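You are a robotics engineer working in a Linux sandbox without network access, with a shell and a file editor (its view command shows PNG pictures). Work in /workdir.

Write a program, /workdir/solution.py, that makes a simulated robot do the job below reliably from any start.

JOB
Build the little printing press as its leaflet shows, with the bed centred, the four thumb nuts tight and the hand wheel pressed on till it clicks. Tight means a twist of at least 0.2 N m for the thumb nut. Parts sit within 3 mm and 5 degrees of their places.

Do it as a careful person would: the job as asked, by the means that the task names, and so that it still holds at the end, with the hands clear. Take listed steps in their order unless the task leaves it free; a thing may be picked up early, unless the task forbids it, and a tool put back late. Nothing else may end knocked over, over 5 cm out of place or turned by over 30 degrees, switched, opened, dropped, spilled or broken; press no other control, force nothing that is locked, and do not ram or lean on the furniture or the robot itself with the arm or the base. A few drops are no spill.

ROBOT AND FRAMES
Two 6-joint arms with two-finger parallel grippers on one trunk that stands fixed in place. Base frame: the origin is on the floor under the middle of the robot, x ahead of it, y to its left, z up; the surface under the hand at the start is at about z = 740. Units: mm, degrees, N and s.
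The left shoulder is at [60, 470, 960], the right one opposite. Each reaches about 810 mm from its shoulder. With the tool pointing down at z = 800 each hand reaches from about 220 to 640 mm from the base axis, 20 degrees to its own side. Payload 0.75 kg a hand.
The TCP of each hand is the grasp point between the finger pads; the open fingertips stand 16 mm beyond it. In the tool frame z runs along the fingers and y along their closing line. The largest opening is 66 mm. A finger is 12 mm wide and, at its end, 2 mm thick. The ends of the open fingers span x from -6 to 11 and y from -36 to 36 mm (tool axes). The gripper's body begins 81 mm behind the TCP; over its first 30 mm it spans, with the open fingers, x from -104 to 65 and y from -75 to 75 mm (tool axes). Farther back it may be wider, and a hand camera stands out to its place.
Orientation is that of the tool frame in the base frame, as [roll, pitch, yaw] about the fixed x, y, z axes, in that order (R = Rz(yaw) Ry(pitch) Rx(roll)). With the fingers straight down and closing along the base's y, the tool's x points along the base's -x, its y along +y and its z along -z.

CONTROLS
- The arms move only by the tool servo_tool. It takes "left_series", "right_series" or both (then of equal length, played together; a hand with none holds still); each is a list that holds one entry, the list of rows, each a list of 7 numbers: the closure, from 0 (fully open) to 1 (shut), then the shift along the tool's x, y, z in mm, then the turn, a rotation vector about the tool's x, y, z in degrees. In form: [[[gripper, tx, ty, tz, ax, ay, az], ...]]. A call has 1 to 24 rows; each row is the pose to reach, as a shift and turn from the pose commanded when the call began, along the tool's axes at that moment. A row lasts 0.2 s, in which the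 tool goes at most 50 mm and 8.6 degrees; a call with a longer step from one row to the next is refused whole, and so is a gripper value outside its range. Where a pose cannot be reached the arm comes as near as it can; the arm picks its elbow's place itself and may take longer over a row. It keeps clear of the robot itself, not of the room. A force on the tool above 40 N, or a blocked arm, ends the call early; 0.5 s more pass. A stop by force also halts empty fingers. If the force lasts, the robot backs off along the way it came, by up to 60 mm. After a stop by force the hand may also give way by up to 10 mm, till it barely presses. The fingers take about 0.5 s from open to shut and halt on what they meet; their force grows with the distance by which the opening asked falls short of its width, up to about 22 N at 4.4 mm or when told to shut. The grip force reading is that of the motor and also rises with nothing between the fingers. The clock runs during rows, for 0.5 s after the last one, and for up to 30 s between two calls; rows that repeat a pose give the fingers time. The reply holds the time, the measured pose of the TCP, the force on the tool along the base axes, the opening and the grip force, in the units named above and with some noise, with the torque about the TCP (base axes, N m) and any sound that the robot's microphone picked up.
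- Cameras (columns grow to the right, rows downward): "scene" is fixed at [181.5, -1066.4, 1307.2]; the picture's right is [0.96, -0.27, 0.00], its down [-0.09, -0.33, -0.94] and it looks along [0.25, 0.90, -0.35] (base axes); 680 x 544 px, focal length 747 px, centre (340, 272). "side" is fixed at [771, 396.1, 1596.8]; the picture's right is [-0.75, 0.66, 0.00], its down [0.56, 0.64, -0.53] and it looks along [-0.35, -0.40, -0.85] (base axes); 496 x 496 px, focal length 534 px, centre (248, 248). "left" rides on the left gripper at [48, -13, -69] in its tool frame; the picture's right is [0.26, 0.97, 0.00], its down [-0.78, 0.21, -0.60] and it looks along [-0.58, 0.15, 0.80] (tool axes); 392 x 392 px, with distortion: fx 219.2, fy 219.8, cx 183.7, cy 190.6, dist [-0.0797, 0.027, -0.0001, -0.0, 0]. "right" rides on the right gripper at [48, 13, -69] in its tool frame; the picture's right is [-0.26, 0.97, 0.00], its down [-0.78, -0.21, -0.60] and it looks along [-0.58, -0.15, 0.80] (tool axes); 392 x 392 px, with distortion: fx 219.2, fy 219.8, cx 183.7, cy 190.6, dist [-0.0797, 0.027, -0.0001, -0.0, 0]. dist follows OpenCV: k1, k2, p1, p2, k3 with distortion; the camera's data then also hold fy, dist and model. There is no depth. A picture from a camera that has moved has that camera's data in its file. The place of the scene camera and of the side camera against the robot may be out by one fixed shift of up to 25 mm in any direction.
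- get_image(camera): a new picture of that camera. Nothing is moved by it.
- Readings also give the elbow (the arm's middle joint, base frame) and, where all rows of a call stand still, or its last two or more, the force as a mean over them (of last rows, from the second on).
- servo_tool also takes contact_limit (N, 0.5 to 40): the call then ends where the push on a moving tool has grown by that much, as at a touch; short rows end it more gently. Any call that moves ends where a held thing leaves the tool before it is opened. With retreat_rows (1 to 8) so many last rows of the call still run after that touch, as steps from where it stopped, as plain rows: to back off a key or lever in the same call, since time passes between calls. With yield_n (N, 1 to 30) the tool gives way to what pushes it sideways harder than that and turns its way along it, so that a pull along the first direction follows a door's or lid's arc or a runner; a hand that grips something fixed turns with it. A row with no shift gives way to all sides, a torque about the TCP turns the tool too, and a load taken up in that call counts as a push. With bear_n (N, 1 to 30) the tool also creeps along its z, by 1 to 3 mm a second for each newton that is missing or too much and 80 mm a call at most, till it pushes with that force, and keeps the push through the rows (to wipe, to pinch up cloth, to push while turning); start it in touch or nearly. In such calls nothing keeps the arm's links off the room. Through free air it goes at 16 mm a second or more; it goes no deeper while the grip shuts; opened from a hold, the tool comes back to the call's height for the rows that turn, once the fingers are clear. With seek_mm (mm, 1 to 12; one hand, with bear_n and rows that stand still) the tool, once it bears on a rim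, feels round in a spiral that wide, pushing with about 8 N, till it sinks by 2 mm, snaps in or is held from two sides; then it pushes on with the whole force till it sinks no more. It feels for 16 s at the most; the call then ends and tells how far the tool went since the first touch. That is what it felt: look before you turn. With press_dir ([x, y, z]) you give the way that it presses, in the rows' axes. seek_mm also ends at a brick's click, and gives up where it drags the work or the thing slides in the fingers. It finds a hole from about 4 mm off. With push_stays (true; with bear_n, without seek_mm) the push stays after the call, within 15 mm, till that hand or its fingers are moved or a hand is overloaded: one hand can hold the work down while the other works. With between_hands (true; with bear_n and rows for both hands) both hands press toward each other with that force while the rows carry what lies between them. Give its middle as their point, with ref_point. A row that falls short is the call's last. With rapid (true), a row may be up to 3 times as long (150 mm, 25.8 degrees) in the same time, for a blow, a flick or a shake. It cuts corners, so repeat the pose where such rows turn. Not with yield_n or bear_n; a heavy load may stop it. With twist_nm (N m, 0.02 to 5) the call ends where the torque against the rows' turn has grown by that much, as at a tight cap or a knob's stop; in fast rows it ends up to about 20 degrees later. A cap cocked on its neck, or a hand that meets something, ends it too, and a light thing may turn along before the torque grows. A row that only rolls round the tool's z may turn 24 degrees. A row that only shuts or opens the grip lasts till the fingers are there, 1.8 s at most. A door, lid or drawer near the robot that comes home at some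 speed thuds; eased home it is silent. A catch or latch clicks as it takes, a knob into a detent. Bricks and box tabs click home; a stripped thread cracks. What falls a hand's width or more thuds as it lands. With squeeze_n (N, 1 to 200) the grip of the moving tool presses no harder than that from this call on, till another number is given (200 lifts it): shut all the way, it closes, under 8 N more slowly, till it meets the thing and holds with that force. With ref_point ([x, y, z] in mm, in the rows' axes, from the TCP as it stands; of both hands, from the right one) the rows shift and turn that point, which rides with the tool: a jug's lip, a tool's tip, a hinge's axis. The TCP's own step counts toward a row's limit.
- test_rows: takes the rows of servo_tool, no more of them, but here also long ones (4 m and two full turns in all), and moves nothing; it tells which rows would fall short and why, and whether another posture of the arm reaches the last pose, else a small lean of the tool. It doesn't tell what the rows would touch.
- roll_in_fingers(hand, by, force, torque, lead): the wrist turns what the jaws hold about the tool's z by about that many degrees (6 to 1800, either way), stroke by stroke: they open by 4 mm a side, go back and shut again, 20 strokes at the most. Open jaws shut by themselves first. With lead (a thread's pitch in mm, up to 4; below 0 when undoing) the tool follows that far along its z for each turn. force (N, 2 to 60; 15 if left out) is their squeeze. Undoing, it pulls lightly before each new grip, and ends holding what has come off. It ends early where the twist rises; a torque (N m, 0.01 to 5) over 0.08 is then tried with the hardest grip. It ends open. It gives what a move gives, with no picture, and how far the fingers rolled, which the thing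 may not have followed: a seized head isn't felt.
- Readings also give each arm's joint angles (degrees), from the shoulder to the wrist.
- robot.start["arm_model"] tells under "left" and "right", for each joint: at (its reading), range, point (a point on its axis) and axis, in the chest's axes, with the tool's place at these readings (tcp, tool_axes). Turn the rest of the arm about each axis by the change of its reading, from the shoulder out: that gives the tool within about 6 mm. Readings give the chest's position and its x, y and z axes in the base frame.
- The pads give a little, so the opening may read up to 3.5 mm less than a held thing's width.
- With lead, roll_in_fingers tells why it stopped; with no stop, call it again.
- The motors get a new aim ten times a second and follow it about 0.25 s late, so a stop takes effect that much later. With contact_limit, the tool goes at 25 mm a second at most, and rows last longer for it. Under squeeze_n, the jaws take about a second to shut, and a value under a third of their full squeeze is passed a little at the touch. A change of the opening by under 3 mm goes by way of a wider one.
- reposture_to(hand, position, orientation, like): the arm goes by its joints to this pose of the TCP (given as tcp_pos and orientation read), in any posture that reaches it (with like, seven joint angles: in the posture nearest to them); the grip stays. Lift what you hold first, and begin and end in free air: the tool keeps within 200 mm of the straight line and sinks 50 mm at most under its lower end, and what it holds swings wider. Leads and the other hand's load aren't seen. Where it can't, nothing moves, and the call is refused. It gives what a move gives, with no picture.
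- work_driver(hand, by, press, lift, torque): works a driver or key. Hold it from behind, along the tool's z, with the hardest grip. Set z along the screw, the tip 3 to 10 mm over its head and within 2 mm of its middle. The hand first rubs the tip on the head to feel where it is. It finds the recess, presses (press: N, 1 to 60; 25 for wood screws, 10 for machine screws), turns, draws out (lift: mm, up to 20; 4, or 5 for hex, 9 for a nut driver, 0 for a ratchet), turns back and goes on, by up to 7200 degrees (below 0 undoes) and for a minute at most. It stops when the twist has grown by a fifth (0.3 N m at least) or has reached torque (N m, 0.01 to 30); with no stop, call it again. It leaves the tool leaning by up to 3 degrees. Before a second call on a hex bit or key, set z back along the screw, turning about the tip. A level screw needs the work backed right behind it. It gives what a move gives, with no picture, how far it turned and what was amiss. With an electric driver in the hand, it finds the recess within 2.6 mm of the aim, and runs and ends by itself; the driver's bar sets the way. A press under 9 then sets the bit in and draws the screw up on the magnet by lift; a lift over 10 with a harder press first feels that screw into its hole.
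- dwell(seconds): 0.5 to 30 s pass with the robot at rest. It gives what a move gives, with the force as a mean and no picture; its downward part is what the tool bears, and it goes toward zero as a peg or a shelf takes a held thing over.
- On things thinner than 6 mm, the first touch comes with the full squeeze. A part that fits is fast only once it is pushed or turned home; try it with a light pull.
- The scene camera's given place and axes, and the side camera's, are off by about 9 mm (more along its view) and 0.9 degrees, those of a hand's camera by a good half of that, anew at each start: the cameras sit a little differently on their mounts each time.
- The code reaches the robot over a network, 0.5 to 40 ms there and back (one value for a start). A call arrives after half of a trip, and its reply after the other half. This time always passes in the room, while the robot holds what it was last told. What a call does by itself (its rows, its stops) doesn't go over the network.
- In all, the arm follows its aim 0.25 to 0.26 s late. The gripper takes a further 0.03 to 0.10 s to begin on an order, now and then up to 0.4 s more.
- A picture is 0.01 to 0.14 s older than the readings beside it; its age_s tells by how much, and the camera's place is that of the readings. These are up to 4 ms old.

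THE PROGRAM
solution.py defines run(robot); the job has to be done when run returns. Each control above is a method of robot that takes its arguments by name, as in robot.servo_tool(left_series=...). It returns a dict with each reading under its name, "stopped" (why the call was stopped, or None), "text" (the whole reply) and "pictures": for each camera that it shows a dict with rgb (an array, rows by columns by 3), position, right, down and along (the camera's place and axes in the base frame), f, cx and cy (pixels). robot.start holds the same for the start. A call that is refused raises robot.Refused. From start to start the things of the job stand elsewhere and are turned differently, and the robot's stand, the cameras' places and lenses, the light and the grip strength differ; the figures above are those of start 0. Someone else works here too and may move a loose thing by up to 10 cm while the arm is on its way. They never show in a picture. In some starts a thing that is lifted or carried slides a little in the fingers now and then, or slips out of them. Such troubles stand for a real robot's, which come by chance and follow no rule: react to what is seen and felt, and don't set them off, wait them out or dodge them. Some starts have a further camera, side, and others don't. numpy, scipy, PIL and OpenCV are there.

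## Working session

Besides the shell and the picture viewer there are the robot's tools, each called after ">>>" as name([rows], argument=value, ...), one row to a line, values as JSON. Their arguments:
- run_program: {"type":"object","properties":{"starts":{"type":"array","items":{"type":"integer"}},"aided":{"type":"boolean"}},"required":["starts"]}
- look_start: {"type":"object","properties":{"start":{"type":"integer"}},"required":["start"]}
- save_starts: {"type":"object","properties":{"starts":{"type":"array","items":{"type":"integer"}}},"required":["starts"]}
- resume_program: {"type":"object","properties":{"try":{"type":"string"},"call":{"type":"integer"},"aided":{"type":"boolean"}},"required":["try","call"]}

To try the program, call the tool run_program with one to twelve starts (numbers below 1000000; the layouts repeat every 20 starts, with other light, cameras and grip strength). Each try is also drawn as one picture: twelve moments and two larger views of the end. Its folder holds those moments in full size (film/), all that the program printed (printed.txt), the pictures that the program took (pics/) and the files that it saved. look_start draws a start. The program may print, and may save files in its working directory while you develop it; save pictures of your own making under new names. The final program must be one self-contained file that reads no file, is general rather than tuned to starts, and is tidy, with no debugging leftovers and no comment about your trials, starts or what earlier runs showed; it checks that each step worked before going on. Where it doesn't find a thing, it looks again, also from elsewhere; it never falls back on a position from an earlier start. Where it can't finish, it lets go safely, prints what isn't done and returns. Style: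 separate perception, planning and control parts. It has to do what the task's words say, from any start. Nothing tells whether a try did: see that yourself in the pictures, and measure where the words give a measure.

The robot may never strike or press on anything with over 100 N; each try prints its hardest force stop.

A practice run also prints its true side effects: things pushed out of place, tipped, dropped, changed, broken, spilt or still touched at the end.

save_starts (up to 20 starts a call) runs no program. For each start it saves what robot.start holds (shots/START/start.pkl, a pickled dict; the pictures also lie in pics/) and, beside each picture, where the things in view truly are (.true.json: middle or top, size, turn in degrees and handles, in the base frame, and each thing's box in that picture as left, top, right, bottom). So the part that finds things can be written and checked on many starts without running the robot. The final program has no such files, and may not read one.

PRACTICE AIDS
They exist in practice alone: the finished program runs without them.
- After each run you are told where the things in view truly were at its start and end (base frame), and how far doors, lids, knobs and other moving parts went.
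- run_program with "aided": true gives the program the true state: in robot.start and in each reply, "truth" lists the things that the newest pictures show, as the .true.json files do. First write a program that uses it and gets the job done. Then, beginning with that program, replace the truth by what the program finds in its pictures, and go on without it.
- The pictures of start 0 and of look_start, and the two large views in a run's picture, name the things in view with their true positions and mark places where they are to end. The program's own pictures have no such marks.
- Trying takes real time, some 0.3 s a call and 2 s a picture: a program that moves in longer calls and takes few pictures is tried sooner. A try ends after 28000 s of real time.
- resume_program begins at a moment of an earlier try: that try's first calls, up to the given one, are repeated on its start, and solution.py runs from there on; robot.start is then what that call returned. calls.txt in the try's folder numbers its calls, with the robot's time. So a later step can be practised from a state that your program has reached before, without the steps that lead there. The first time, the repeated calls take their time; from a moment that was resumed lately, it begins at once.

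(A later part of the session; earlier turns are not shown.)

```bash
cd /workdir && sed -n 1,345p src/b_vision.py
```

```text
# ======================================================================================================
# Perception: one picture
# ======================================================================================================

# Colours against the table's, as means and spreads of log brightness, warmth (red against blue) and tint.
PALETTE = {
    "table": ((0, 0, 0), (0.14, 0.03, 0.014)),
    "shade": ((-0.5, 0.03, 0), (0.35, 0.05, 0.025)),
    "cream": ((0.1, -0.01, -0.036), (0.18, 0.035, 0.014)),
    "white": ((0.42, -0.14, -0.027), (0.18, 0.045, 0.02)),
    "grey": ((-0.25, -0.22, -0.04), (0.26, 0.055, 0.025)),
    "black": ((-1.05, -0.19, -0.03), (0.36, 0.075, 0.04)),
    "brown": ((-0.72, -0.13, 0.075), (0.22, 0.055, 0.035)),
    "green": ((-0.6, -0.14, -0.4), (0.35, 0.08, 0.12)),
    "red": ((-0.55, -0.12, 0.82), (0.4, 0.09, 0.22)),
    "yellow": ((-0.5, 0.75, -0.14), (0.4, 0.22, 0.09)),
}
NEUTRAL = ("black", "grey", "steel", "white", "cream")
TONES = np.array([[1 / 3, 1 / 3, 1 / 3], [0, 1, -1], [1, -1.4, 0.4]], np.float32)
CONTRASTS = np.array([[1 / 3, 1 / 3, 1 / 3], [0, 0.8, -0.8], [1, -1.4, 0.4]], np.float32)


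def blurred(image, sigma):
    return cv2.GaussianBlur(image, (0, 0), sigma)


def sample(image, places):
    places = places.astype(np.float32)
    return cv2.remap(image, places[..., 0], places[..., 1], cv2.INTER_LINEAR, borderMode=cv2.BORDER_REPLICATE)


def camera_pose(picture):
    axes = np.array([picture[name] for name in ("right", "down", "along")]).T
    return pose(picture["position"], Rotation.from_matrix(axes).as_matrix())


def coloured(rows, colour):
    """Which rows of an outline bound the colour. Those with little trust are on bare steel."""
    return (rows[:, 10] > 0) & ((rows[:, 9] > 0.35) | (colour == "steel"))


class View:
    """A hand camera's picture, and the fitting of drawings to it. Poses here are in the camera's frame."""

    def __init__(self, picture):
        self.up = camera_pose(picture)[2, :3]
        self.rgb = picture["rgb"].astype(np.float32)
        self.size = self.rgb.shape[0]
        self.focal, self.centre = np.array([picture["f"], picture["fy"]]), np.array([picture["cx"], picture["cy"]])
        self.bend = picture["dist"][:2]
        self.contrasts = blurred(self.rgb, 0.7) @ CONTRASTS.T
        self.colours, self.ridges = {}, {}
        self.random = np.random.default_rng(0)

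    def pixels(self, points):
        flat = points[..., :2] / np.maximum(points[..., 2:], 1)
        square = np.minimum((flat ** 2).sum(-1, keepdims=True), 3)
        return self.centre + self.focal * flat * (1 + square * (self.bend[0] + square * self.bend[1]))

    def rays(self, pixels):
        rays = np.concatenate([(pixels - self.centre) / self.focal, np.ones_like(pixels[..., :1])], -1)
        for _ in range(4):
            rays[..., :2] += (pixels - self.pixels(rays)) / self.focal
        return rays

    def ground(self, camera, level):
        """Where the rays through every fourth pixel meet a level plane."""
        rays = self.rays(np.stack(np.meshgrid(*[np.arange(1.5, self.size, 4)] * 2), -1)) @ camera[:3, :3].T
        return camera[:3, 3] + rays * (camera[2, 3] - level) / np.maximum(-rays[..., 2:], 1e-3)

    def shows(self, points):
        pixels = self.pixels(points)
        return (points[:, 2] > 10) & (pixels > 4).all(1) & (pixels < (self.size - 5, self.size - 18)).all(1)

    def classify(self, table, history):
        """Works out how likely each pixel has each colour, given the grid's cells that should show bare table and
        the table's tones in this camera's earlier pictures."""
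        tones = np.log(blurred(self.rgb, 1.0) + 8) @ TONES.T
        coarse = cv2.resize(tones, table.shape, interpolation=cv2.INTER_AREA)
        history.append(np.median(coarse[table] if table.sum() > 50 else coarse.reshape(-1, 3), 0))
        usual = local = np.median(history, 0)
        for spreads in ((0.5, 0.06, 0.025), (0.2, 0.05, 0.015)):
            weight = table * np.exp(-0.5 * (((coarse - local) / spreads) ** 2).sum(-1))
            local = (blurred(coarse * weight[..., None], 9) + 0.003 * usual) / (blurred(weight, 9)[..., None] + 0.003)
        self.tones = tones - cv2.resize(local.astype(np.float32), tones.shape[:2])
        odds = {name: (1 + (((self.tones - np.float32(mean)) / np.float32(spread)) ** 2).sum(-1) / 8) ** -5.5
                / np.float32(np.prod(spread)) for name, (mean, spread) in PALETTE.items()}
        total = sum(odds.values()) + 0.05
        self.colours = {(name, 0): value / total for name, value in odds.items()}
        self.colours["steel", 0] = self.colours["white", 0] + self.colours["grey", 0]
        self.colours["drab", 0] = self.colours["black", 0] + self.colours["grey", 0]
        self.colours["bare", 0] = self.colours["table", 0] + self.colours["shade", 0]
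        self.colours["dark", 0] = np.maximum(-self.tones[..., 0] / 0.9, -self.tones[..., 1] / 0.16).clip(0, 1)

    def colour(self, name, blur):
        if (name, blur) not in self.colours:
            self.colours[name, blur] = blurred(self.colours[name, 0], blur)
        return self.colours[name, blur]

    def trace(self, rows, frame):
        """Each outline point's pixel, outward normal, length per mm, and motion for a nudge of the frame."""
        points = apply(frame, rows[:, :3])
        pixels = self.pixels(points)
        slopes = np.stack([(self.pixels(points + 0.01 * axis) - pixels) * 100 for axis in frame[:3, :3].T], -1)
        along, outward = np.einsum("nij,nj->ni", slopes, rows[:, 3:6]), np.einsum("nij,nj->ni", slopes, rows[:, 6:9])
        normals = unit(along)[:, ::-1] * (1, -1)
        normals *= np.where((normals * outward).sum(1, keepdims=True) < 0, -1, 1)
        motion = np.concatenate([slopes, np.cross(rows[:, None, :3], slopes) * RAD], -1)
        return pixels, normals, np.linalg.norm(along, axis=1), motion

    def match(self, colour, pixels, normals, weights, blur):
        """How well outlines (one in each row of pixels) have the colour inside and not outside, up to 1."""
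        image, depth = self.colour(colour, blur), (0.8 + blur) * normals
        return (sample(image, pixels - depth) - sample(image, pixels + depth)).clip(-1, 1) @ (weights / weights.sum())

    def creases(self, blur):
        """How near each pixel is to a clear edge, for six directions across it: six pictures, one under the other."""
        if blur not in self.ridges:
            if blur == 1:
                slopes = [cv2.Sobel(self.contrasts, -1, dx, 1 - dx) / (4 * self.contrasts[..., :1] + 60) for dx in (1, 0)]
                sizes = [np.linalg.norm(np.cos(a) * slopes[0] + np.sin(a) * slopes[1], axis=2)
                         for a in np.float32(np.arange(6) * np.pi / 6)]
                tops = cv2.dilate(np.max(sizes, 0), np.ones((5, 5)))
                self.ridges[1] = np.vstack([size ** 2 / (size ** 2 + 0.5 * tops ** 2 + 0.05 ** 2) * 1.5 for size in sizes])
            else:
                self.ridges[blur] = blurred(self.creases(1), 0.8 * blur) * blur ** 0.6
        return self.ridges[blur]

    def agreement(self, rows, colour, pixels, normals, lengths, blur):
        """How well outlines (one in each row of pixels) lie on edges and round their colour."""
        weights, rim = lengths * rows[:, 9], coloured(rows, colour)
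        score = self.match(colour, pixels[:, rim], normals[rim], weights[rim], blur) if rim.any() else 0
        if blur <= 4:
            sheets = np.round(np.arctan2(normals[:, 1], normals[:, 0]) * 6 / np.pi) % 6
            places = pixels.clip(0, self.size - 1) + np.outer(sheets, (0, self.size))
            score = 0.15 * blur * score + sample(self.creases(blur), places) @ (weights / weights.sum())
        return score

    def search(self, rows, colour, frame, cov):
        """The nudge, among those that cov allows, that lays the outline best on the picture."""
        rows = rows[::len(rows) // 130 + 1]
        if len(rows) < 10:
            return np.zeros(6)
        pixels, normals, lengths, motion = self.trace(rows, frame)
        values, vectors = np.linalg.eigh(cov)
        root = vectors * np.sqrt(values.clip(0))
        _, sizes, ways = np.linalg.svd(motion.reshape(-1, 6) @ root / np.sqrt(len(rows)), full_matrices=False)
        root, sizes = root @ ways[sizes > 0.5].T, sizes[sizes > 0.5]
        best = np.zeros((1, len(sizes)))
        for blur, stride in ((8, 12), (4, 6), (2, 3), (2, 2), (1, 1.5), (1, 0.7)):
            if len(sizes) and stride < max(sizes[0] * 1.3, 1):
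                spread = np.minimum(1.3, (1e3 if len(best) == 1 else stride) / sizes)
                count = min(200 * len(sizes), 700) // len(best)
                draws = np.repeat(best, count, 0) + self.random.normal(size=(count * len(best), len(sizes))) * spread
                draws = np.vstack([np.zeros(len(sizes)), best, draws])
                moved = pixels + (draws @ (motion @ root).reshape(-1, len(sizes)).T).reshape(len(draws), -1, 2)
                score = self.agreement(rows, colour, moved, normals, lengths, blur) - 0.003 * (draws ** 2).sum(1)
                best = draws[np.argsort(-score)[:8]]
        return root @ best[0]

    def edges(self, pixels, normals, reach):
        """How far along each normal the nearest clear edge lies, and its contrast."""
        steps = np.arange(-reach - 1, reach + 1.01, 0.5)
        places = pixels[:, None] + steps[:, None] * normals[:, None]
        profile = sum(sample(self.contrasts, places + k * normals[:, None, ::-1] * (1, -1)) for k in (-1, 0, 1)) / 3
        slope, steps = np.linalg.norm(profile[:, 2:] - profile[:, :-2], axis=2), steps[2:-2]
        before, here, after = slope[:, :-2], slope[:, 1:-1], slope[:, 2:]
        peaks = here * (here >= before) * (here > after)
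        chosen = np.arange(len(pixels)), np.argmax(peaks * np.exp(-0.5 * (steps / reach) ** 2), 1)
        fine = 0.25 * (before - after)[chosen] / np.minimum((before - 2 * here + after)[chosen], -1e-6)
        return steps[chosen[1]] + fine.clip(-0.5, 0.5), peaks[chosen] / (profile[..., 0].mean(1) + 15)

    def bears_out(self, rows, colour, frame):
        """How much of these lines the picture shows, less what it does not."""
        if not len(rows):
            return 0.0
        if colour == "steel":       # a shiny axle has no reliable edges, but it cannot be where the table shows
            return -0.5 * (sample(self.colour("bare", 0), self.pixels(apply(frame, rows[None, :, :3] * Y))) ** 2).sum()
        pixels, normals, lengths, _ = self.trace(rows, frame)
        gaps, contrast = self.edges(pixels, normals, 2)
        return rows[:, 9] * np.minimum(0.6 * lengths, 1.5) @ np.where((np.abs(gaps) < 1.1) & (contrast > 0.025), 1, -1)

    def fit(self, visible, colour, frame, cov, spacing=2.5):
        """Fits the outline that visible(frame) gives, starting from the frame and within cov."""
        rows, _ = visible(frame)
        step = self.search(rows, colour, frame, cov)
        rows, share = visible(nudged(frame, step))
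        if np.linalg.norm(step[3:]) > 4:
            step += self.search(rows, colour, nudged(frame, step), cov / 4)
            rows, share = visible(nudged(frame, step))
        if len(rows) < 12:
            return None
        faint = 0.012 if colour == "cream" else 0.025
        for reach in (4, 3, 2.5, 2, 2):
            pixels, normals, lengths, motion = self.trace(rows, nudged(frame, step))
            gaps, contrast = self.edges(pixels, normals, reach)
            slopes = np.einsum("ni,nij->nj", normals, motion)
            worth = rows[:, 9] * np.minimum(lengths * spacing / 4, 1.5)
            weights = worth * (contrast / faint / 4 - 0.2).clip(0, 1) / (1 + (gaps * 4 / reach) ** 2) / 0.35 ** 2
            info, pull = slopes.T @ (slopes * weights[:, None]), slopes.T @ (weights * (gaps + slopes @ step))
            step = cov @ np.linalg.solve(np.eye(6) + info @ cov, pull)
        rim, found = worth * rows[:, 10] + 1e-9, (np.abs(gaps) < 1.1) & (contrast > faint)
        likeness = max(self.match(colour, pixels[None], normals, rim * coloured(rows, colour) + 1e-9, blur)[0] for blur in (1, 2))
        endwise = rim * slopes[:, 1] ** 2 / (motion[:, :, 1] ** 2).sum(1)       # long edges alone fit anywhere along y
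        support = min(rim @ found / rim.sum(), endwise @ found / endwise.sum() + 0.3 if endwise.sum() > 3 else 1)
        if colour == "steel":       # it mirrors what is about it, so a clear outline has to do
            likeness = max(1.3 * likeness, support - 0.5)
        elif rim.sum() > 28:        # light and shade can belie a colour, but not a long, clear outline
            likeness = max(likeness, support - 0.63)
        bias = 0.08 + 0.0008 * np.linalg.norm(apply(frame, rows[:, :3].mean(0)))
        radius = max(rows[:, :3].std(0).max() * 1.7, 8)
        temper = np.eye(6) + info * np.repeat([bias, bias / radius / RAD], 3) ** 2
        return Fit(nudged(frame, step), np.linalg.solve(temper, info), np.linalg.solve(temper, pull - info @ step),
                   support, likeness, share, 4 * rim.sum(), worth @ (2 * found - 1))


class Fit(collections.namedtuple("Fit", "frame info rest support likeness share length merit")):
    """A fitted outline: info and rest are the normal equations for a further nudge of its frame. Support is the
    part of it that lies on edges, likeness how well its colour ends there, share how much shows (length pixels),
    and merit what the picture confirms of all its lines, less what it does not."""

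    def pull(self, expected):
        return self.rest + self.info @ offset(expected, self.frame)

    def unspun(self, expected):
        """The fit without what it says of the turn about y."""
        share = self.info[4] / (self.info[4, 4] + 1e-9)
        return self._replace(frame=self.frame @ pose(axes=rot(Y * -offset(expected, self.frame)[4])),
                             info=self.info - np.outer(share, self.info[4]), rest=self.rest - share * self.rest[4])

    def convincing(self, margin=0.0):
        return self.support > 0.58 + margin * (1.4 - 1.5 * self.likeness) and self.likeness > 0.2 + margin / 2


# ======================================================================================================
# Perception: the scene
# ======================================================================================================

WORK_LOW, WORK_HIGH = np.array([150.0, -370]), np.array([715.0, 520])
STRAY_MARGIN = np.array([0.0, 70])                  # how far beyond that a part may have strayed
ORDER = ("base", "clamp", "spacer", "saddle", "rest", "wheel", "black roller", "nut", "bed", "silver roller")

# A single sighting of a missing part, at which a closer look may pay.
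Hint = collections.namedtuple("Hint", "score kind frame clear")


def spreads(*values):
    return np.diag(np.square(values, dtype=float))


def outer_spreads(frame, *values):
    """Spreads along and about the axes in which a frame is given, as the covariance of its own nudge."""
    turn = carried(pose(axes=frame[:3, :3]))
    return turn @ spreads(*values) @ turn.T


def on_table(places, beyond=0):
    return (places[..., :2] > WORK_LOW - beyond).all(-1) & (places[..., :2] < WORK_HIGH + beyond).all(-1)


class Thing:
    """A part, with its pose in whatever holds it: the table (None), the base, or a hand (by its name)."""

    def __init__(self, kind, slot):
        self.kind, self.shape, self.slot = kind, SHAPES[kind], slot
        self.holder, self.local = None, np.eye(4)
        self.fit = None         # in the newest picture
        self.lost = False
        self.grasp = None       # by which it was last taken
        self.unseen = 0         # in how many pictures running it did not show as it is held
        self.faith = None       # how well pictures bear out which way up it is, once that has been in doubt

    def __repr__(self):
        return self.kind


class Scene:
    """A Kalman filter over the poses of all things and the errors of both arms."""

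    def __init__(self, start):
        self.linkages = {hand: Linkage(start, hand) for hand in HANDS}
        self.slots = {hand: np.arange(Linkage.SIZE) + i * Linkage.SIZE for i, hand in enumerate(HANDS)}
        self.mounts, self.looked, self.bends = {}, {}, {}
        for hand in HANDS:
            self.mounts[hand] = inverse(read_pose(start, hand)) @ camera_pose(start["pictures"][hand])
            self.looked[hand] = self.linkages[hand].angles
        self.cov = spreads(*np.tile(Linkage.SPREAD, 2))
        self.things, self.stands, self.hints = [], [], []
        self.sought = None      # the kind that is being searched for
        self.finger_looks = dict.fromkeys(HANDS, 0)
        self.table_tones = {hand: [] for hand in HANDS}

    def find(self, kind):
        return [thing for thing in self.things if thing.kind == kind]

    def present(self, besides=None):
        """The things whose place is known."""
        return [thing for thing in self.things if not (thing is besides or thing.lost or getattr(thing.holder, "lost", False))]

    def on_stand(self, frame):
        return any(np.linalg.norm(frame[:2, 3] - stand[:2]) < 45 for stand in self.stands)

    def riders(self, holder):
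        return [thing for thing in self.things if thing.holder is holder]

    def frame(self, item):
        """Where a thing, a hand's tool or the room (None) is."""
        if item is None:
            return np.eye(4)
        if item in HANDS:
            return self.linkages[item].true_tool(self.linkages[item].angles)
        return self.frame(item.holder) @ item.local

    def mount(self, hand):
        return nudged(self.mounts[hand], self.linkages[hand].errors[Linkage.MOUNT])

    def camera(self, hand):
        return self.frame(hand) @ self.mount(hand)

    def gain(self, item):
        """The nudge of an item's frame for a change of the filter's state."""
        gain = np.zeros((6, len(self.cov)))
        if item in HANDS:
            if item not in self.bends or self.bends[item][0] is not self.linkages[item].angles:
                self.bends[item] = self.linkages[item].angles, self.linkages[item].sensitivity(self.linkages[item].angles)
            gain[:, self.slots[item]] = self.bends[item][1]
        elif item is not None:
            gain = carried(item.local) @ self.gain(item.holder)
            gain[:, item.slot] += np.eye(6)
        return gain

    def camera_gain(self, hand, seen):
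        """The nudge of a frame that rides with the camera at the pose seen."""
        gain = carried(self.mount(hand)) @ self.gain(hand)
        gain[:, self.slots[hand][Linkage.MOUNT]] += np.eye(6)
        return carried(seen) @ gain

    def update(self, gain, info, pull):
        across = self.cov @ gain.T
        weight = across @ np.linalg.inv(np.eye(6) + info @ gain @ across)
        change = weight @ pull
        self.cov -= weight @ info @ across.T
        self.cov = (self.cov + self.cov.T) / 2
```

```bash
cd /workdir && sed -n 346,700p src/b_vision.py
```

```text
        for hand in HANDS:
            self.linkages[hand].errors += change[self.slots[hand]]
        for thing in self.things:
            thing.local = nudged(thing.local, change[thing.slot])

    def loosen(self, thing, cov):
        self.cov[np.ix_(thing.slot, thing.slot)] += cov

    def put(self, thing, holder, local, cov):
        """Forgets what was known of a thing's pose and sets it anew."""
        thing.holder, thing.local, thing.lost = holder, local, False
        self.cov[thing.slot], self.cov[:, thing.slot] = 0, 0
        self.loosen(thing, cov)

    def hand_over(self, thing, holder):
        """Keeps a thing where it is and lets it ride with another holder from now on."""
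        local = inverse(self.frame(holder)) @ self.frame(thing)
        change = np.eye(len(self.cov))
        change[thing.slot] = self.gain(thing) - carried(local) @ self.gain(holder)
        self.cov = change @ self.cov @ change.T
        thing.holder, thing.local = holder, local

    def add(self, kind):
        thing = Thing(kind, np.arange(6) + len(self.cov))
        self.cov = np.pad(self.cov, (0, 6))
        self.things.append(thing)
        return thing

    def observe(self, hand, picture, doubted=None):
        """Takes in a picture. doubted maps things to what their covariance may have grown by."""
        self.linkages[hand].refine(camera_pose(picture) @ inverse(self.mounts[hand]))
        self.forget_play(hand)
        view, doubted = View(picture), doubted or {}
        view.classify(self.bare_table(view, hand, 0, self.present()), self.table_tones[hand])
        if self.finger_looks[hand] < 4 and self.linkages[hand].width > 30 and all(thing.holder != hand for thing in self.things):
            self.fit_fingers(view, hand)
        for thing in self.things:
            thing.fit = None
        strayed = [thing for thing in self.things if thing.lost]
        for thing in sorted(self.things, key=lambda t: (t.holder != hand, t in doubted, ORDER.index(t.kind))):
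            self.track(view, hand, thing, doubted.get(thing))
        self.discover(view, hand)
        for thing in strayed:
            if thing.lost and (thing.kind == "base" or self.possible(thing.kind, thing.local)):
                thing.lost = False
                self.track(view, hand, thing, None, strict=True)
                thing.lost = thing.fit is None
        return view

    def forget_play(self, hand):
        """The part of the arm's error that changes with its posture fades as it moves."""
        kept = np.exp(-np.linalg.norm(self.linkages[hand].angles - self.looked[hand]) / 25)
        slots = self.slots[hand][Linkage.PLAY]
        self.cov[slots] *= kept
        self.cov[:, slots] *= kept
        self.cov[slots, slots] += (1 - kept ** 2) * Linkage.SPREAD[Linkage.PLAY] ** 2
        self.linkages[hand].errors[Linkage.PLAY] *= kept
        self.looked[hand] = self.linkages[hand].angles

    def fit_fingers(self, view, hand):
        rows = finger_outline(self.linkages[hand].width)

        def visible(frame):
            return rows[view.shows(apply(frame, rows[:, :3]))], 1.0

        seen = inverse(self.mount(hand))
        gain = self.gain(hand) - self.camera_gain(hand, seen)
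        fit = view.fit(visible, "dark", seen, gain @ self.cov @ gain.T + spreads(0.3, 0.3, 0.3, 0, 0, 0))
        if fit and fit.support > 0.72:
            self.update(gain, fit.info / 2, fit.pull(seen) / 2)
            self.finger_looks[hand] += 1

    def screens(self, hand, things):
        """The fingers and these things, as they stand in the camera's way: solids, the way into their frame, and a
        safety margin."""
        camera = self.camera(hand)
        return [(finger_solids(self.linkages[hand].width), self.mount(hand), 1.2)] + [
            (thing.shape.solids, inverse(self.frame(thing)) @ camera, 0.8) for thing in things]

    def bare_table(self, view, hand, beyond, covers):
        """The cells of the picture's grid that look at the table and at none of the things that cover it."""
        camera = self.camera(hand)
        places = view.ground(camera, TABLE)
        points = apply(inverse(camera), places.reshape(-1, 3))
        bare = on_table(places, beyond).ravel() & view.shows(points)
        bare[bare] = ~hidden(points[bare], self.screens(hand, covers), 2)
        return bare.reshape(places.shape[:2])

    @staticmethod
    def visibility(view, shape, screens, riders=()):
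        """A function that gives, for a frame, the rows of the shape's outline that show and their share of it."""
        def visible(frame):
            rows = shape.outline(frame, view.up)
            rows = rows[~hidden(apply(frame, rows[:, :3]), [(shape.solids, inverse(frame), -0.4)])]
            points = apply(frame, rows[:, :3])
            shown = view.shows(points)
            own = [(rider.shape.solids, inverse(frame @ rider.local), 0.8) for rider in riders]
            shown[shown] = ~hidden(points[shown], screens + own)
            return rows[shown], rows[shown, 9].sum() / (rows[:, 9].sum() + 1e-9)
        return visible

    def fit_shape(self, view, shape, screens, seen, cov, riders=()):
        fit = view.fit(self.visibility(view, shape, screens, riders), shape.colour, seen,
                       cov + spreads(0, 0, 0, 0, shape.spin, 0), shape.step)
        return fit.unspun(seen) if fit and shape.spin else fit

    def track(self, view, hand, thing, doubt, strict=False):
        """Fits a thing about where it is expected. A mounted one is believed to have moved only on clear evidence."""
        seen = inverse(self.camera(hand)) @ self.frame(thing)
        distance = np.linalg.norm(seen[:3, 3])
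        if thing not in self.present() or distance > 520 or not view.shows(apply(seen, thing.shape.edges[:, :3])).any():
            return
        gain = self.gain(thing) - self.camera_gain(hand, seen)
        expected, screens = gain @ self.cov @ gain.T, self.screens(hand, self.present(thing))
        if doubt is None and thing.holder is None:
            doubt = outer_spreads(thing.local, 2, 2, 0, 0, 0, 2)
        fit = None if doubt is None else self.fit_shape(view, thing.shape, screens, seen, 1.5 * expected + doubt)
        favour = 0.1 * isinstance(thing.holder, Thing)
        if fit is None or favour or fit.support < 0.8:
            firm = self.fit_shape(view, thing.shape, screens, seen, 1.5 * expected)
            if firm and (fit is None or firm.support + favour > fit.support):
                fit = firm
        if fit is None or fit.length < 25 or strict and not (fit.convincing(0.12) and fit.length > 100):
            return
        if not fit.convincing():
            plain = fit.share > 0.7 or thing.kind == "base" and fit.length > 200
            thing.lost = thing.holder is None and plain and distance < 380 and fit.support + 2 * fit.likeness < 0.95
            return
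        pull = fit.pull(seen)
        surprise = pull @ np.linalg.lstsq(fit.info + fit.info @ expected @ fit.info, pull, rcond=1e-9)[0]
        if surprise > 25:
            if doubt is None or fit.share < 0.4:
                return
            self.loosen(thing, doubt * 4)
        self.update(gain, fit.info, pull)
        thing.fit = fit
        if thing.faith is not None and thing.holder is None and distance < 200 and fit.share > 0.5:
            self.weigh_sides(view, thing, screens)

    def weigh_sides(self, view, thing, screens):
        """Some parts look much the same either way round; this turns one over if its groove, boss or axle says so."""
        over, visible = pose(axes=rot(X * 180)), self.visibility(view, thing.shape, screens)
        rival = self.fit_shape(view, thing.shape, screens, thing.fit.frame @ over, spreads(1, 1, 2, 1, 1, 0))
        for fit, sign in ((thing.fit, 1), (rival, -1)) if rival else ():
            rows, _ = visible(fit.frame)
            thing.faith += sign * view.bears_out(rows[thing.shape.telltale(*rows[:, :3].T)], thing.shape.colour, fit.frame)
        if thing.faith < -6:
            self.cov[thing.slot] = carried(over) @ self.cov[thing.slot]
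            self.cov[:, thing.slot] = self.cov[:, thing.slot] @ carried(over).T
            thing.local, thing.faith = thing.local @ over, -thing.faith
        thing.faith = min(thing.faith, 20)

    def discover(self, view, hand):
        """Looks for the things that are not known or not where they were."""
        if "base" in self.missing():
            self.seek_base(view, hand)
        earlier = self.hints + [Hint(0, thing.kind, thing.local, False) for thing in self.things if thing.lost]
        for kinds in (["wheel"], [kind for kind in ORDER if kind not in ("base", "wheel")]):
            found = [(kind, self.examine(view, hand, kind, ray))
                     for kind in kinds if kind in self.missing() for ray in self.patches(view, hand, kind)]
            for kind, fit in sorted((f for f in found if f[1]), key=lambda f: -f[1].support - f[1].likeness):
                self.consider(hand, kind, fit, earlier)
        self.hints = [hint for hint in self.hints if hint.kind in self.missing()]

    def consider(self, hand, kind, fit, earlier):
        """Adopts a clear sighting or notes a hint. A part that has strayed must show alike in two pictures."""
        frame, clear = self.camera(hand) @ fit.frame, fit.share > 0.7 and fit.convincing(0.14)
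        sure, fair = clear, fit.share > 0.55 and fit.convincing(0.05) and np.linalg.norm(fit.frame[:3, 3]) < 320
        if self.strayed(kind):
            sure = fair and any((clear or hint.clear) and hint.kind == kind and alike(kind, hint.frame, frame) for hint in earlier)
        if sure:
            self.adopt(hand, kind, fit)
        elif (clear or fair or fit.support > 0.5 and fit.likeness > 0.3) and self.possible(kind, frame):
            self.hints.append(Hint(fit.support + fit.likeness + clear, kind, frame, clear))

    def strayed(self, kind):
        return [thing for thing in self.find(kind) if thing.lost]

    def missing(self):
        return [kind for kind in ORDER if sum(not thing.lost for thing in self.find(kind)) < COUNTS[kind]]

    def seek_base(self, view, hand):
        """Lays the base's square over the picture's green, as seen from above, and fits it from there."""
        camera, shape, trials = self.camera(hand), SHAPES["base"], []
        places = view.ground(camera, TABLE + PLATE)
        votes = 2 * view.colour("green", 1) - view.colour("bare", 1)
        votes = cv2.resize(votes, places.shape[:2], interpolation=cv2.INTER_AREA)[on_table(places)]
        before = next((heading(base.local[:3, 0]) for base in self.find("base")), -90)
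        riders = [rider for base in self.find("base") for rider in self.riders(base)]
        for axes in (rot(Z * (before + turn)) for turn in range(-44, 45, 4)):
            sums = np.histogram2d(*(places[on_table(places)] @ axes)[:, :2].T, np.arange(-902, 902, 4), weights=votes)[0]
            sums = cv2.boxFilter(sums, -1, (41, 41), normalize=False)
            cell = np.argwhere(sums > sums.max() - 0.5).mean(0)
            trials.append((sums.max(), pose(axes @ (*(4 * cell - 900), TABLE), axes)))
        score, frame = max(trials, key=lambda trial: trial[0])
        fit = score > 150 and self.fit_shape(view, shape, self.screens(hand, self.present()), inverse(camera) @ frame,
                                             spreads(6, 6, 3, 2, 2, 4), riders)
        if fit and fit.convincing(0.14) and np.linalg.eigvalsh(fit.info[np.ix_((0, 1, 5), (0, 1, 5))])[0] > 1:
            self.adopt(hand, "base", fit)

    def cue(self, kind):
        """The colour by which a kind is looked for; a sheen can make black look grey."""
        return "drab" if SHAPES[kind].colour == "black" and self.strayed(kind) else SHAPES[kind].colour

    def patches(self, view, hand, kind):
        """Rays, in base axes, to where the picture has much of a kind's colour and nothing known accounts for it."""
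        camera, colour = self.camera(hand), SHAPES[kind].colour
        covers = [thing for thing in self.present() if not self.strayed(kind) or thing.shape.colour == colour
                  or thing.fit and colour in NEUTRAL and thing.shape.colour in NEUTRAL]
        bare = self.bare_table(view, hand, 30 + STRAY_MARGIN * bool(self.strayed(kind)), covers).astype(np.float32)
        image = blurred(view.colour(self.cue(kind), 1) * cv2.resize(bare, (view.size,) * 2), 12 if kind == "bed" else 4)
        peaks = np.argwhere((image >= cv2.dilate(image, np.ones((21, 21)))) & (image > 0.3))
        rays = []
        for row, column in sorted(peaks, key=lambda p: -image[p[0], p[1]])[:6]:
            ray = camera[:3, :3] @ view.rays(np.array([[column, row]], float))[0]
            ray *= (TABLE + 20 - camera[2, 3]) / min(ray[2], -1e-3)
            if np.linalg.norm(ray) < 470 and all(np.linalg.norm(ray - other) > 25 for other in rays):
                rays.append(ray)
        return rays

    def examine(self, view, hand, kind, ray):
        """The best fit of a kind of thing along a ray. One that has strayed may lie in any way, and on other things."""
        camera, shape, strayed = self.camera(hand), SHAPES[kind], self.strayed(kind)
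        screens, fits = self.screens(hand, self.present()), []

        def refine(seen, slack):
            gain = self.camera_gain(hand, seen)
            fit = self.fit_shape(view, shape, screens, seen, slack + gain @ self.cov @ gain.T / 2)
            if fit and (not strayed or self.possible(kind, camera @ fit.frame)):
                lift, tilt = off_table(kind, camera @ fit.frame)
                flat = abs(lift) < 3.5 and np.linalg.norm(tilt) < 5
                fits.append(fit._replace(merit=fit.merit + 0.3 * flat * abs(fit.merit)))

        for lie in LIES[kind] if strayed else [AXES]:
            score, seen = self.rough_match(view, camera, kind, lie, resting_height(kind, lie) if strayed else STANDING[kind], ray)
            if score > 0.12:
                refine(seen, outer_spreads(lie, *((4, 4, 7, 5, 5, 5) if strayed else (3, 3, 2, 1, 1, 5))))
        aloft = strayed and kind == self.sought and self.crowded(camera[:3, 3] + np.outer((0.5, 0.75, 1), ray))
        if aloft and np.linalg.norm(ray) < 330 and not any(fit.convincing(0.25) for fit in fits):
            for seen in self.tumbled(view, camera, kind, ray):
                refine(seen, spreads(4, 4, 4, 6, 6, 6))
        return max(fits, key=lambda fit: (fit.convincing(), fit.merit), default=None)

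    def crowded(self, places):
        """Whether there is anything near these places for a part to come to rest on."""
        return any(np.linalg.norm(places[:, :2] - self.frame(thing)[:2, 3], axis=1).min() < (150 if thing.kind == "base" else 80)
                   for thing in self.present() if thing.holder is None)

    @staticmethod
    def tumbled(view, camera, kind, ray):
        """The likeliest frames, in the camera's, for a part that lies near a ray at any height and aslant."""
        shape, draw, trials = SHAPES[kind], view.random.normal, []
        size = np.ptp(shape.solids[0].corners, axis=0)

        def attempt(seen, spread, blur):
            rows = shape.outline(seen, view.up)
            rows = rows[::len(rows) // 50 + 1]
            if len(rows) < 6:
                return -1, seen
            _, normals, lengths, _ = view.trace(rows, seen)
            shifts = draw(size=(60, 3)) * spread
            scores = view.agreement(rows, shape.colour, view.pixels(apply(seen, rows[:, :3] + shifts[:, None])), normals, lengths, blur)
            return scores.max() * lengths.mean() ** 0.3, seen @ pose(shifts[scores.argmax()])

        for lie in itertools.islice(itertools.cycle(LIES[kind]), 900):
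            place = camera[:3, 3] + ray * (TABLE + view.random.uniform(10, 130) - camera[2, 3]) / ray[2]
            axes = rot(draw(size=3) * (14, 14, 0)) @ rot(Z * view.random.uniform(0, 360)) @ lie
            trials.append(attempt(inverse(camera) @ pose(place, axes), size / 5 + 3, 4))
        for count, spread, blur in ((30, 1, 4), (20, 0.7, 4), (12, 0.5, 2), (8, 0.3, 2)):
            trials.sort(key=lambda trial: -trial[0])
            trials = [max((attempt(pose(seen[:3, 3] * draw(1, 0.08 * spread), seen[:3, :3] @ rot(draw(size=3) * 8 * spread)),
                                   4 * spread, blur) for _ in range(12)), key=lambda trial: trial[0]) for _, seen in trials[:count]]
        return [seen for _, seen in trials]

    def rough_match(self, view, camera, kind, lie, height, ray):
        """Tries a part that lies one way in all turns and at all places near a ray; gives the best score and frame."""
        shape, trials = SHAPES[kind], []
        corners = shape.solids[0].corners @ lie.T
        place = camera[:3, 3] + ray * (TABLE + height + 0.5 * corners[:, 2].max() - camera[2, 3]) / ray[2]
        shifts = np.array(list(itertools.product(np.linspace(-1, 1, 11), np.linspace(-1, 1, 15), [0])))
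        shifts = (shifts * (np.ptp(corners, axis=0) * 0.4 + 4)) @ lie
        for yaw in range(96, 270, 12) if np.ptp(np.ptp(corners[:, :2], axis=0)) > 1 else [0]:
            seen = inverse(camera) @ pose((*place[:2], TABLE + height), rot(Z * yaw) @ lie)
            rows = shape.outline(seen, view.up)
            rows = rows[coloured(rows, shape.colour)]
            rows = rows[::len(rows) // 60 + 1]
            if len(rows) < 6:
                return 0, seen
            _, normals, lengths, _ = view.trace(rows, seen)
            scores = view.match(self.cue(kind), view.pixels(apply(seen, rows[:, :3] + shifts[:, None])), normals,
                                lengths * rows[:, 9].clip(0.4, 1), 2)
            trials.append((scores.max(), seen @ pose(shifts[scores.argmax()])))
        return max(trials, key=lambda trial: trial[0])

    def possible(self, kind, frame):
        """Whether a part could be at this frame: inside nothing else and, if it has strayed, borne by something."""
        shape, strayed = SHAPES[kind], bool(self.strayed(kind))
        core = (shape.solids[0].corners * np.array([0.6, 0.3, 0])[:, None, None]).reshape(-1, 3)
        others = [(thing.shape, inverse(self.frame(thing)) @ frame) for thing in self.present()]
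        if not on_table(frame[:3, 3], STRAY_MARGIN * strayed) or any(
                rival.solids[0].distance(apply(way, core)).min() <= 0 for rival, way in others):
            return False
        height = apply(frame, shape.body.corners)[:, 2].min() - TABLE
        return not strayed or -9 < height < 10 + 15 * self.on_stand(frame) or height > 0 and any(
            rival.body.distance(apply(way, shape.skeleton)) < 8 for rival, way in others)

    def adopt(self, hand, kind, fit):
        """Takes a fitted thing into the scene, as lying on the table unless the fit says otherwise."""
        camera, strayed = self.camera(hand), self.strayed(kind)
        frame = camera @ fit.frame
        (lift, tilt), ray = off_table(kind, frame), frame[:3, 3] - camera[:3, 3]
        lift = lift if strayed else frame[2, 3] - TABLE - STANDING[kind]
        slack = (1.5 if kind in ROUND else 0.2) * np.ones(3)
        if strayed and kind != "base" and (kind in ROUND or np.linalg.norm(tilt) > 6 or lift > 6):
            slack = (3, 4, 4)
        else:
            frame = pose(frame[:3, 3] - ray * lift / ray[2], rot(tilt) @ frame[:3, :3])
        if kind not in self.missing() or not self.possible(kind, frame):
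            return
        thing = min(strayed, key=lambda t: np.linalg.norm(t.local[:3, 3] - frame[:3, 3])) if strayed else self.add(kind)
        if kind in ROUND and not strayed:
            self.stands.append(frame[:3, 3])
        self.put(thing, None, frame, outer_spreads(frame, 40, 40, *slack, 20))
        seen = inverse(camera) @ frame
        self.update(self.gain(thing) - self.camera_gain(hand, seen), fit.info, fit.pull(seen))
        thing.fit, thing.faith = fit, 0 if thing.shape.telltale and (strayed or kind == "silver roller") else None


def hidden(points, screens, extra=0.0):
    """Which points, in the camera's frame, lie behind any of the screens."""
    result = np.zeros(len(points), bool)
    for solids, way, margin in screens:
        inner = apply(way, points)
        for solid in solids:
            result |= solid.blocks(way[:3, 3], inner, margin + extra)
    return result
```

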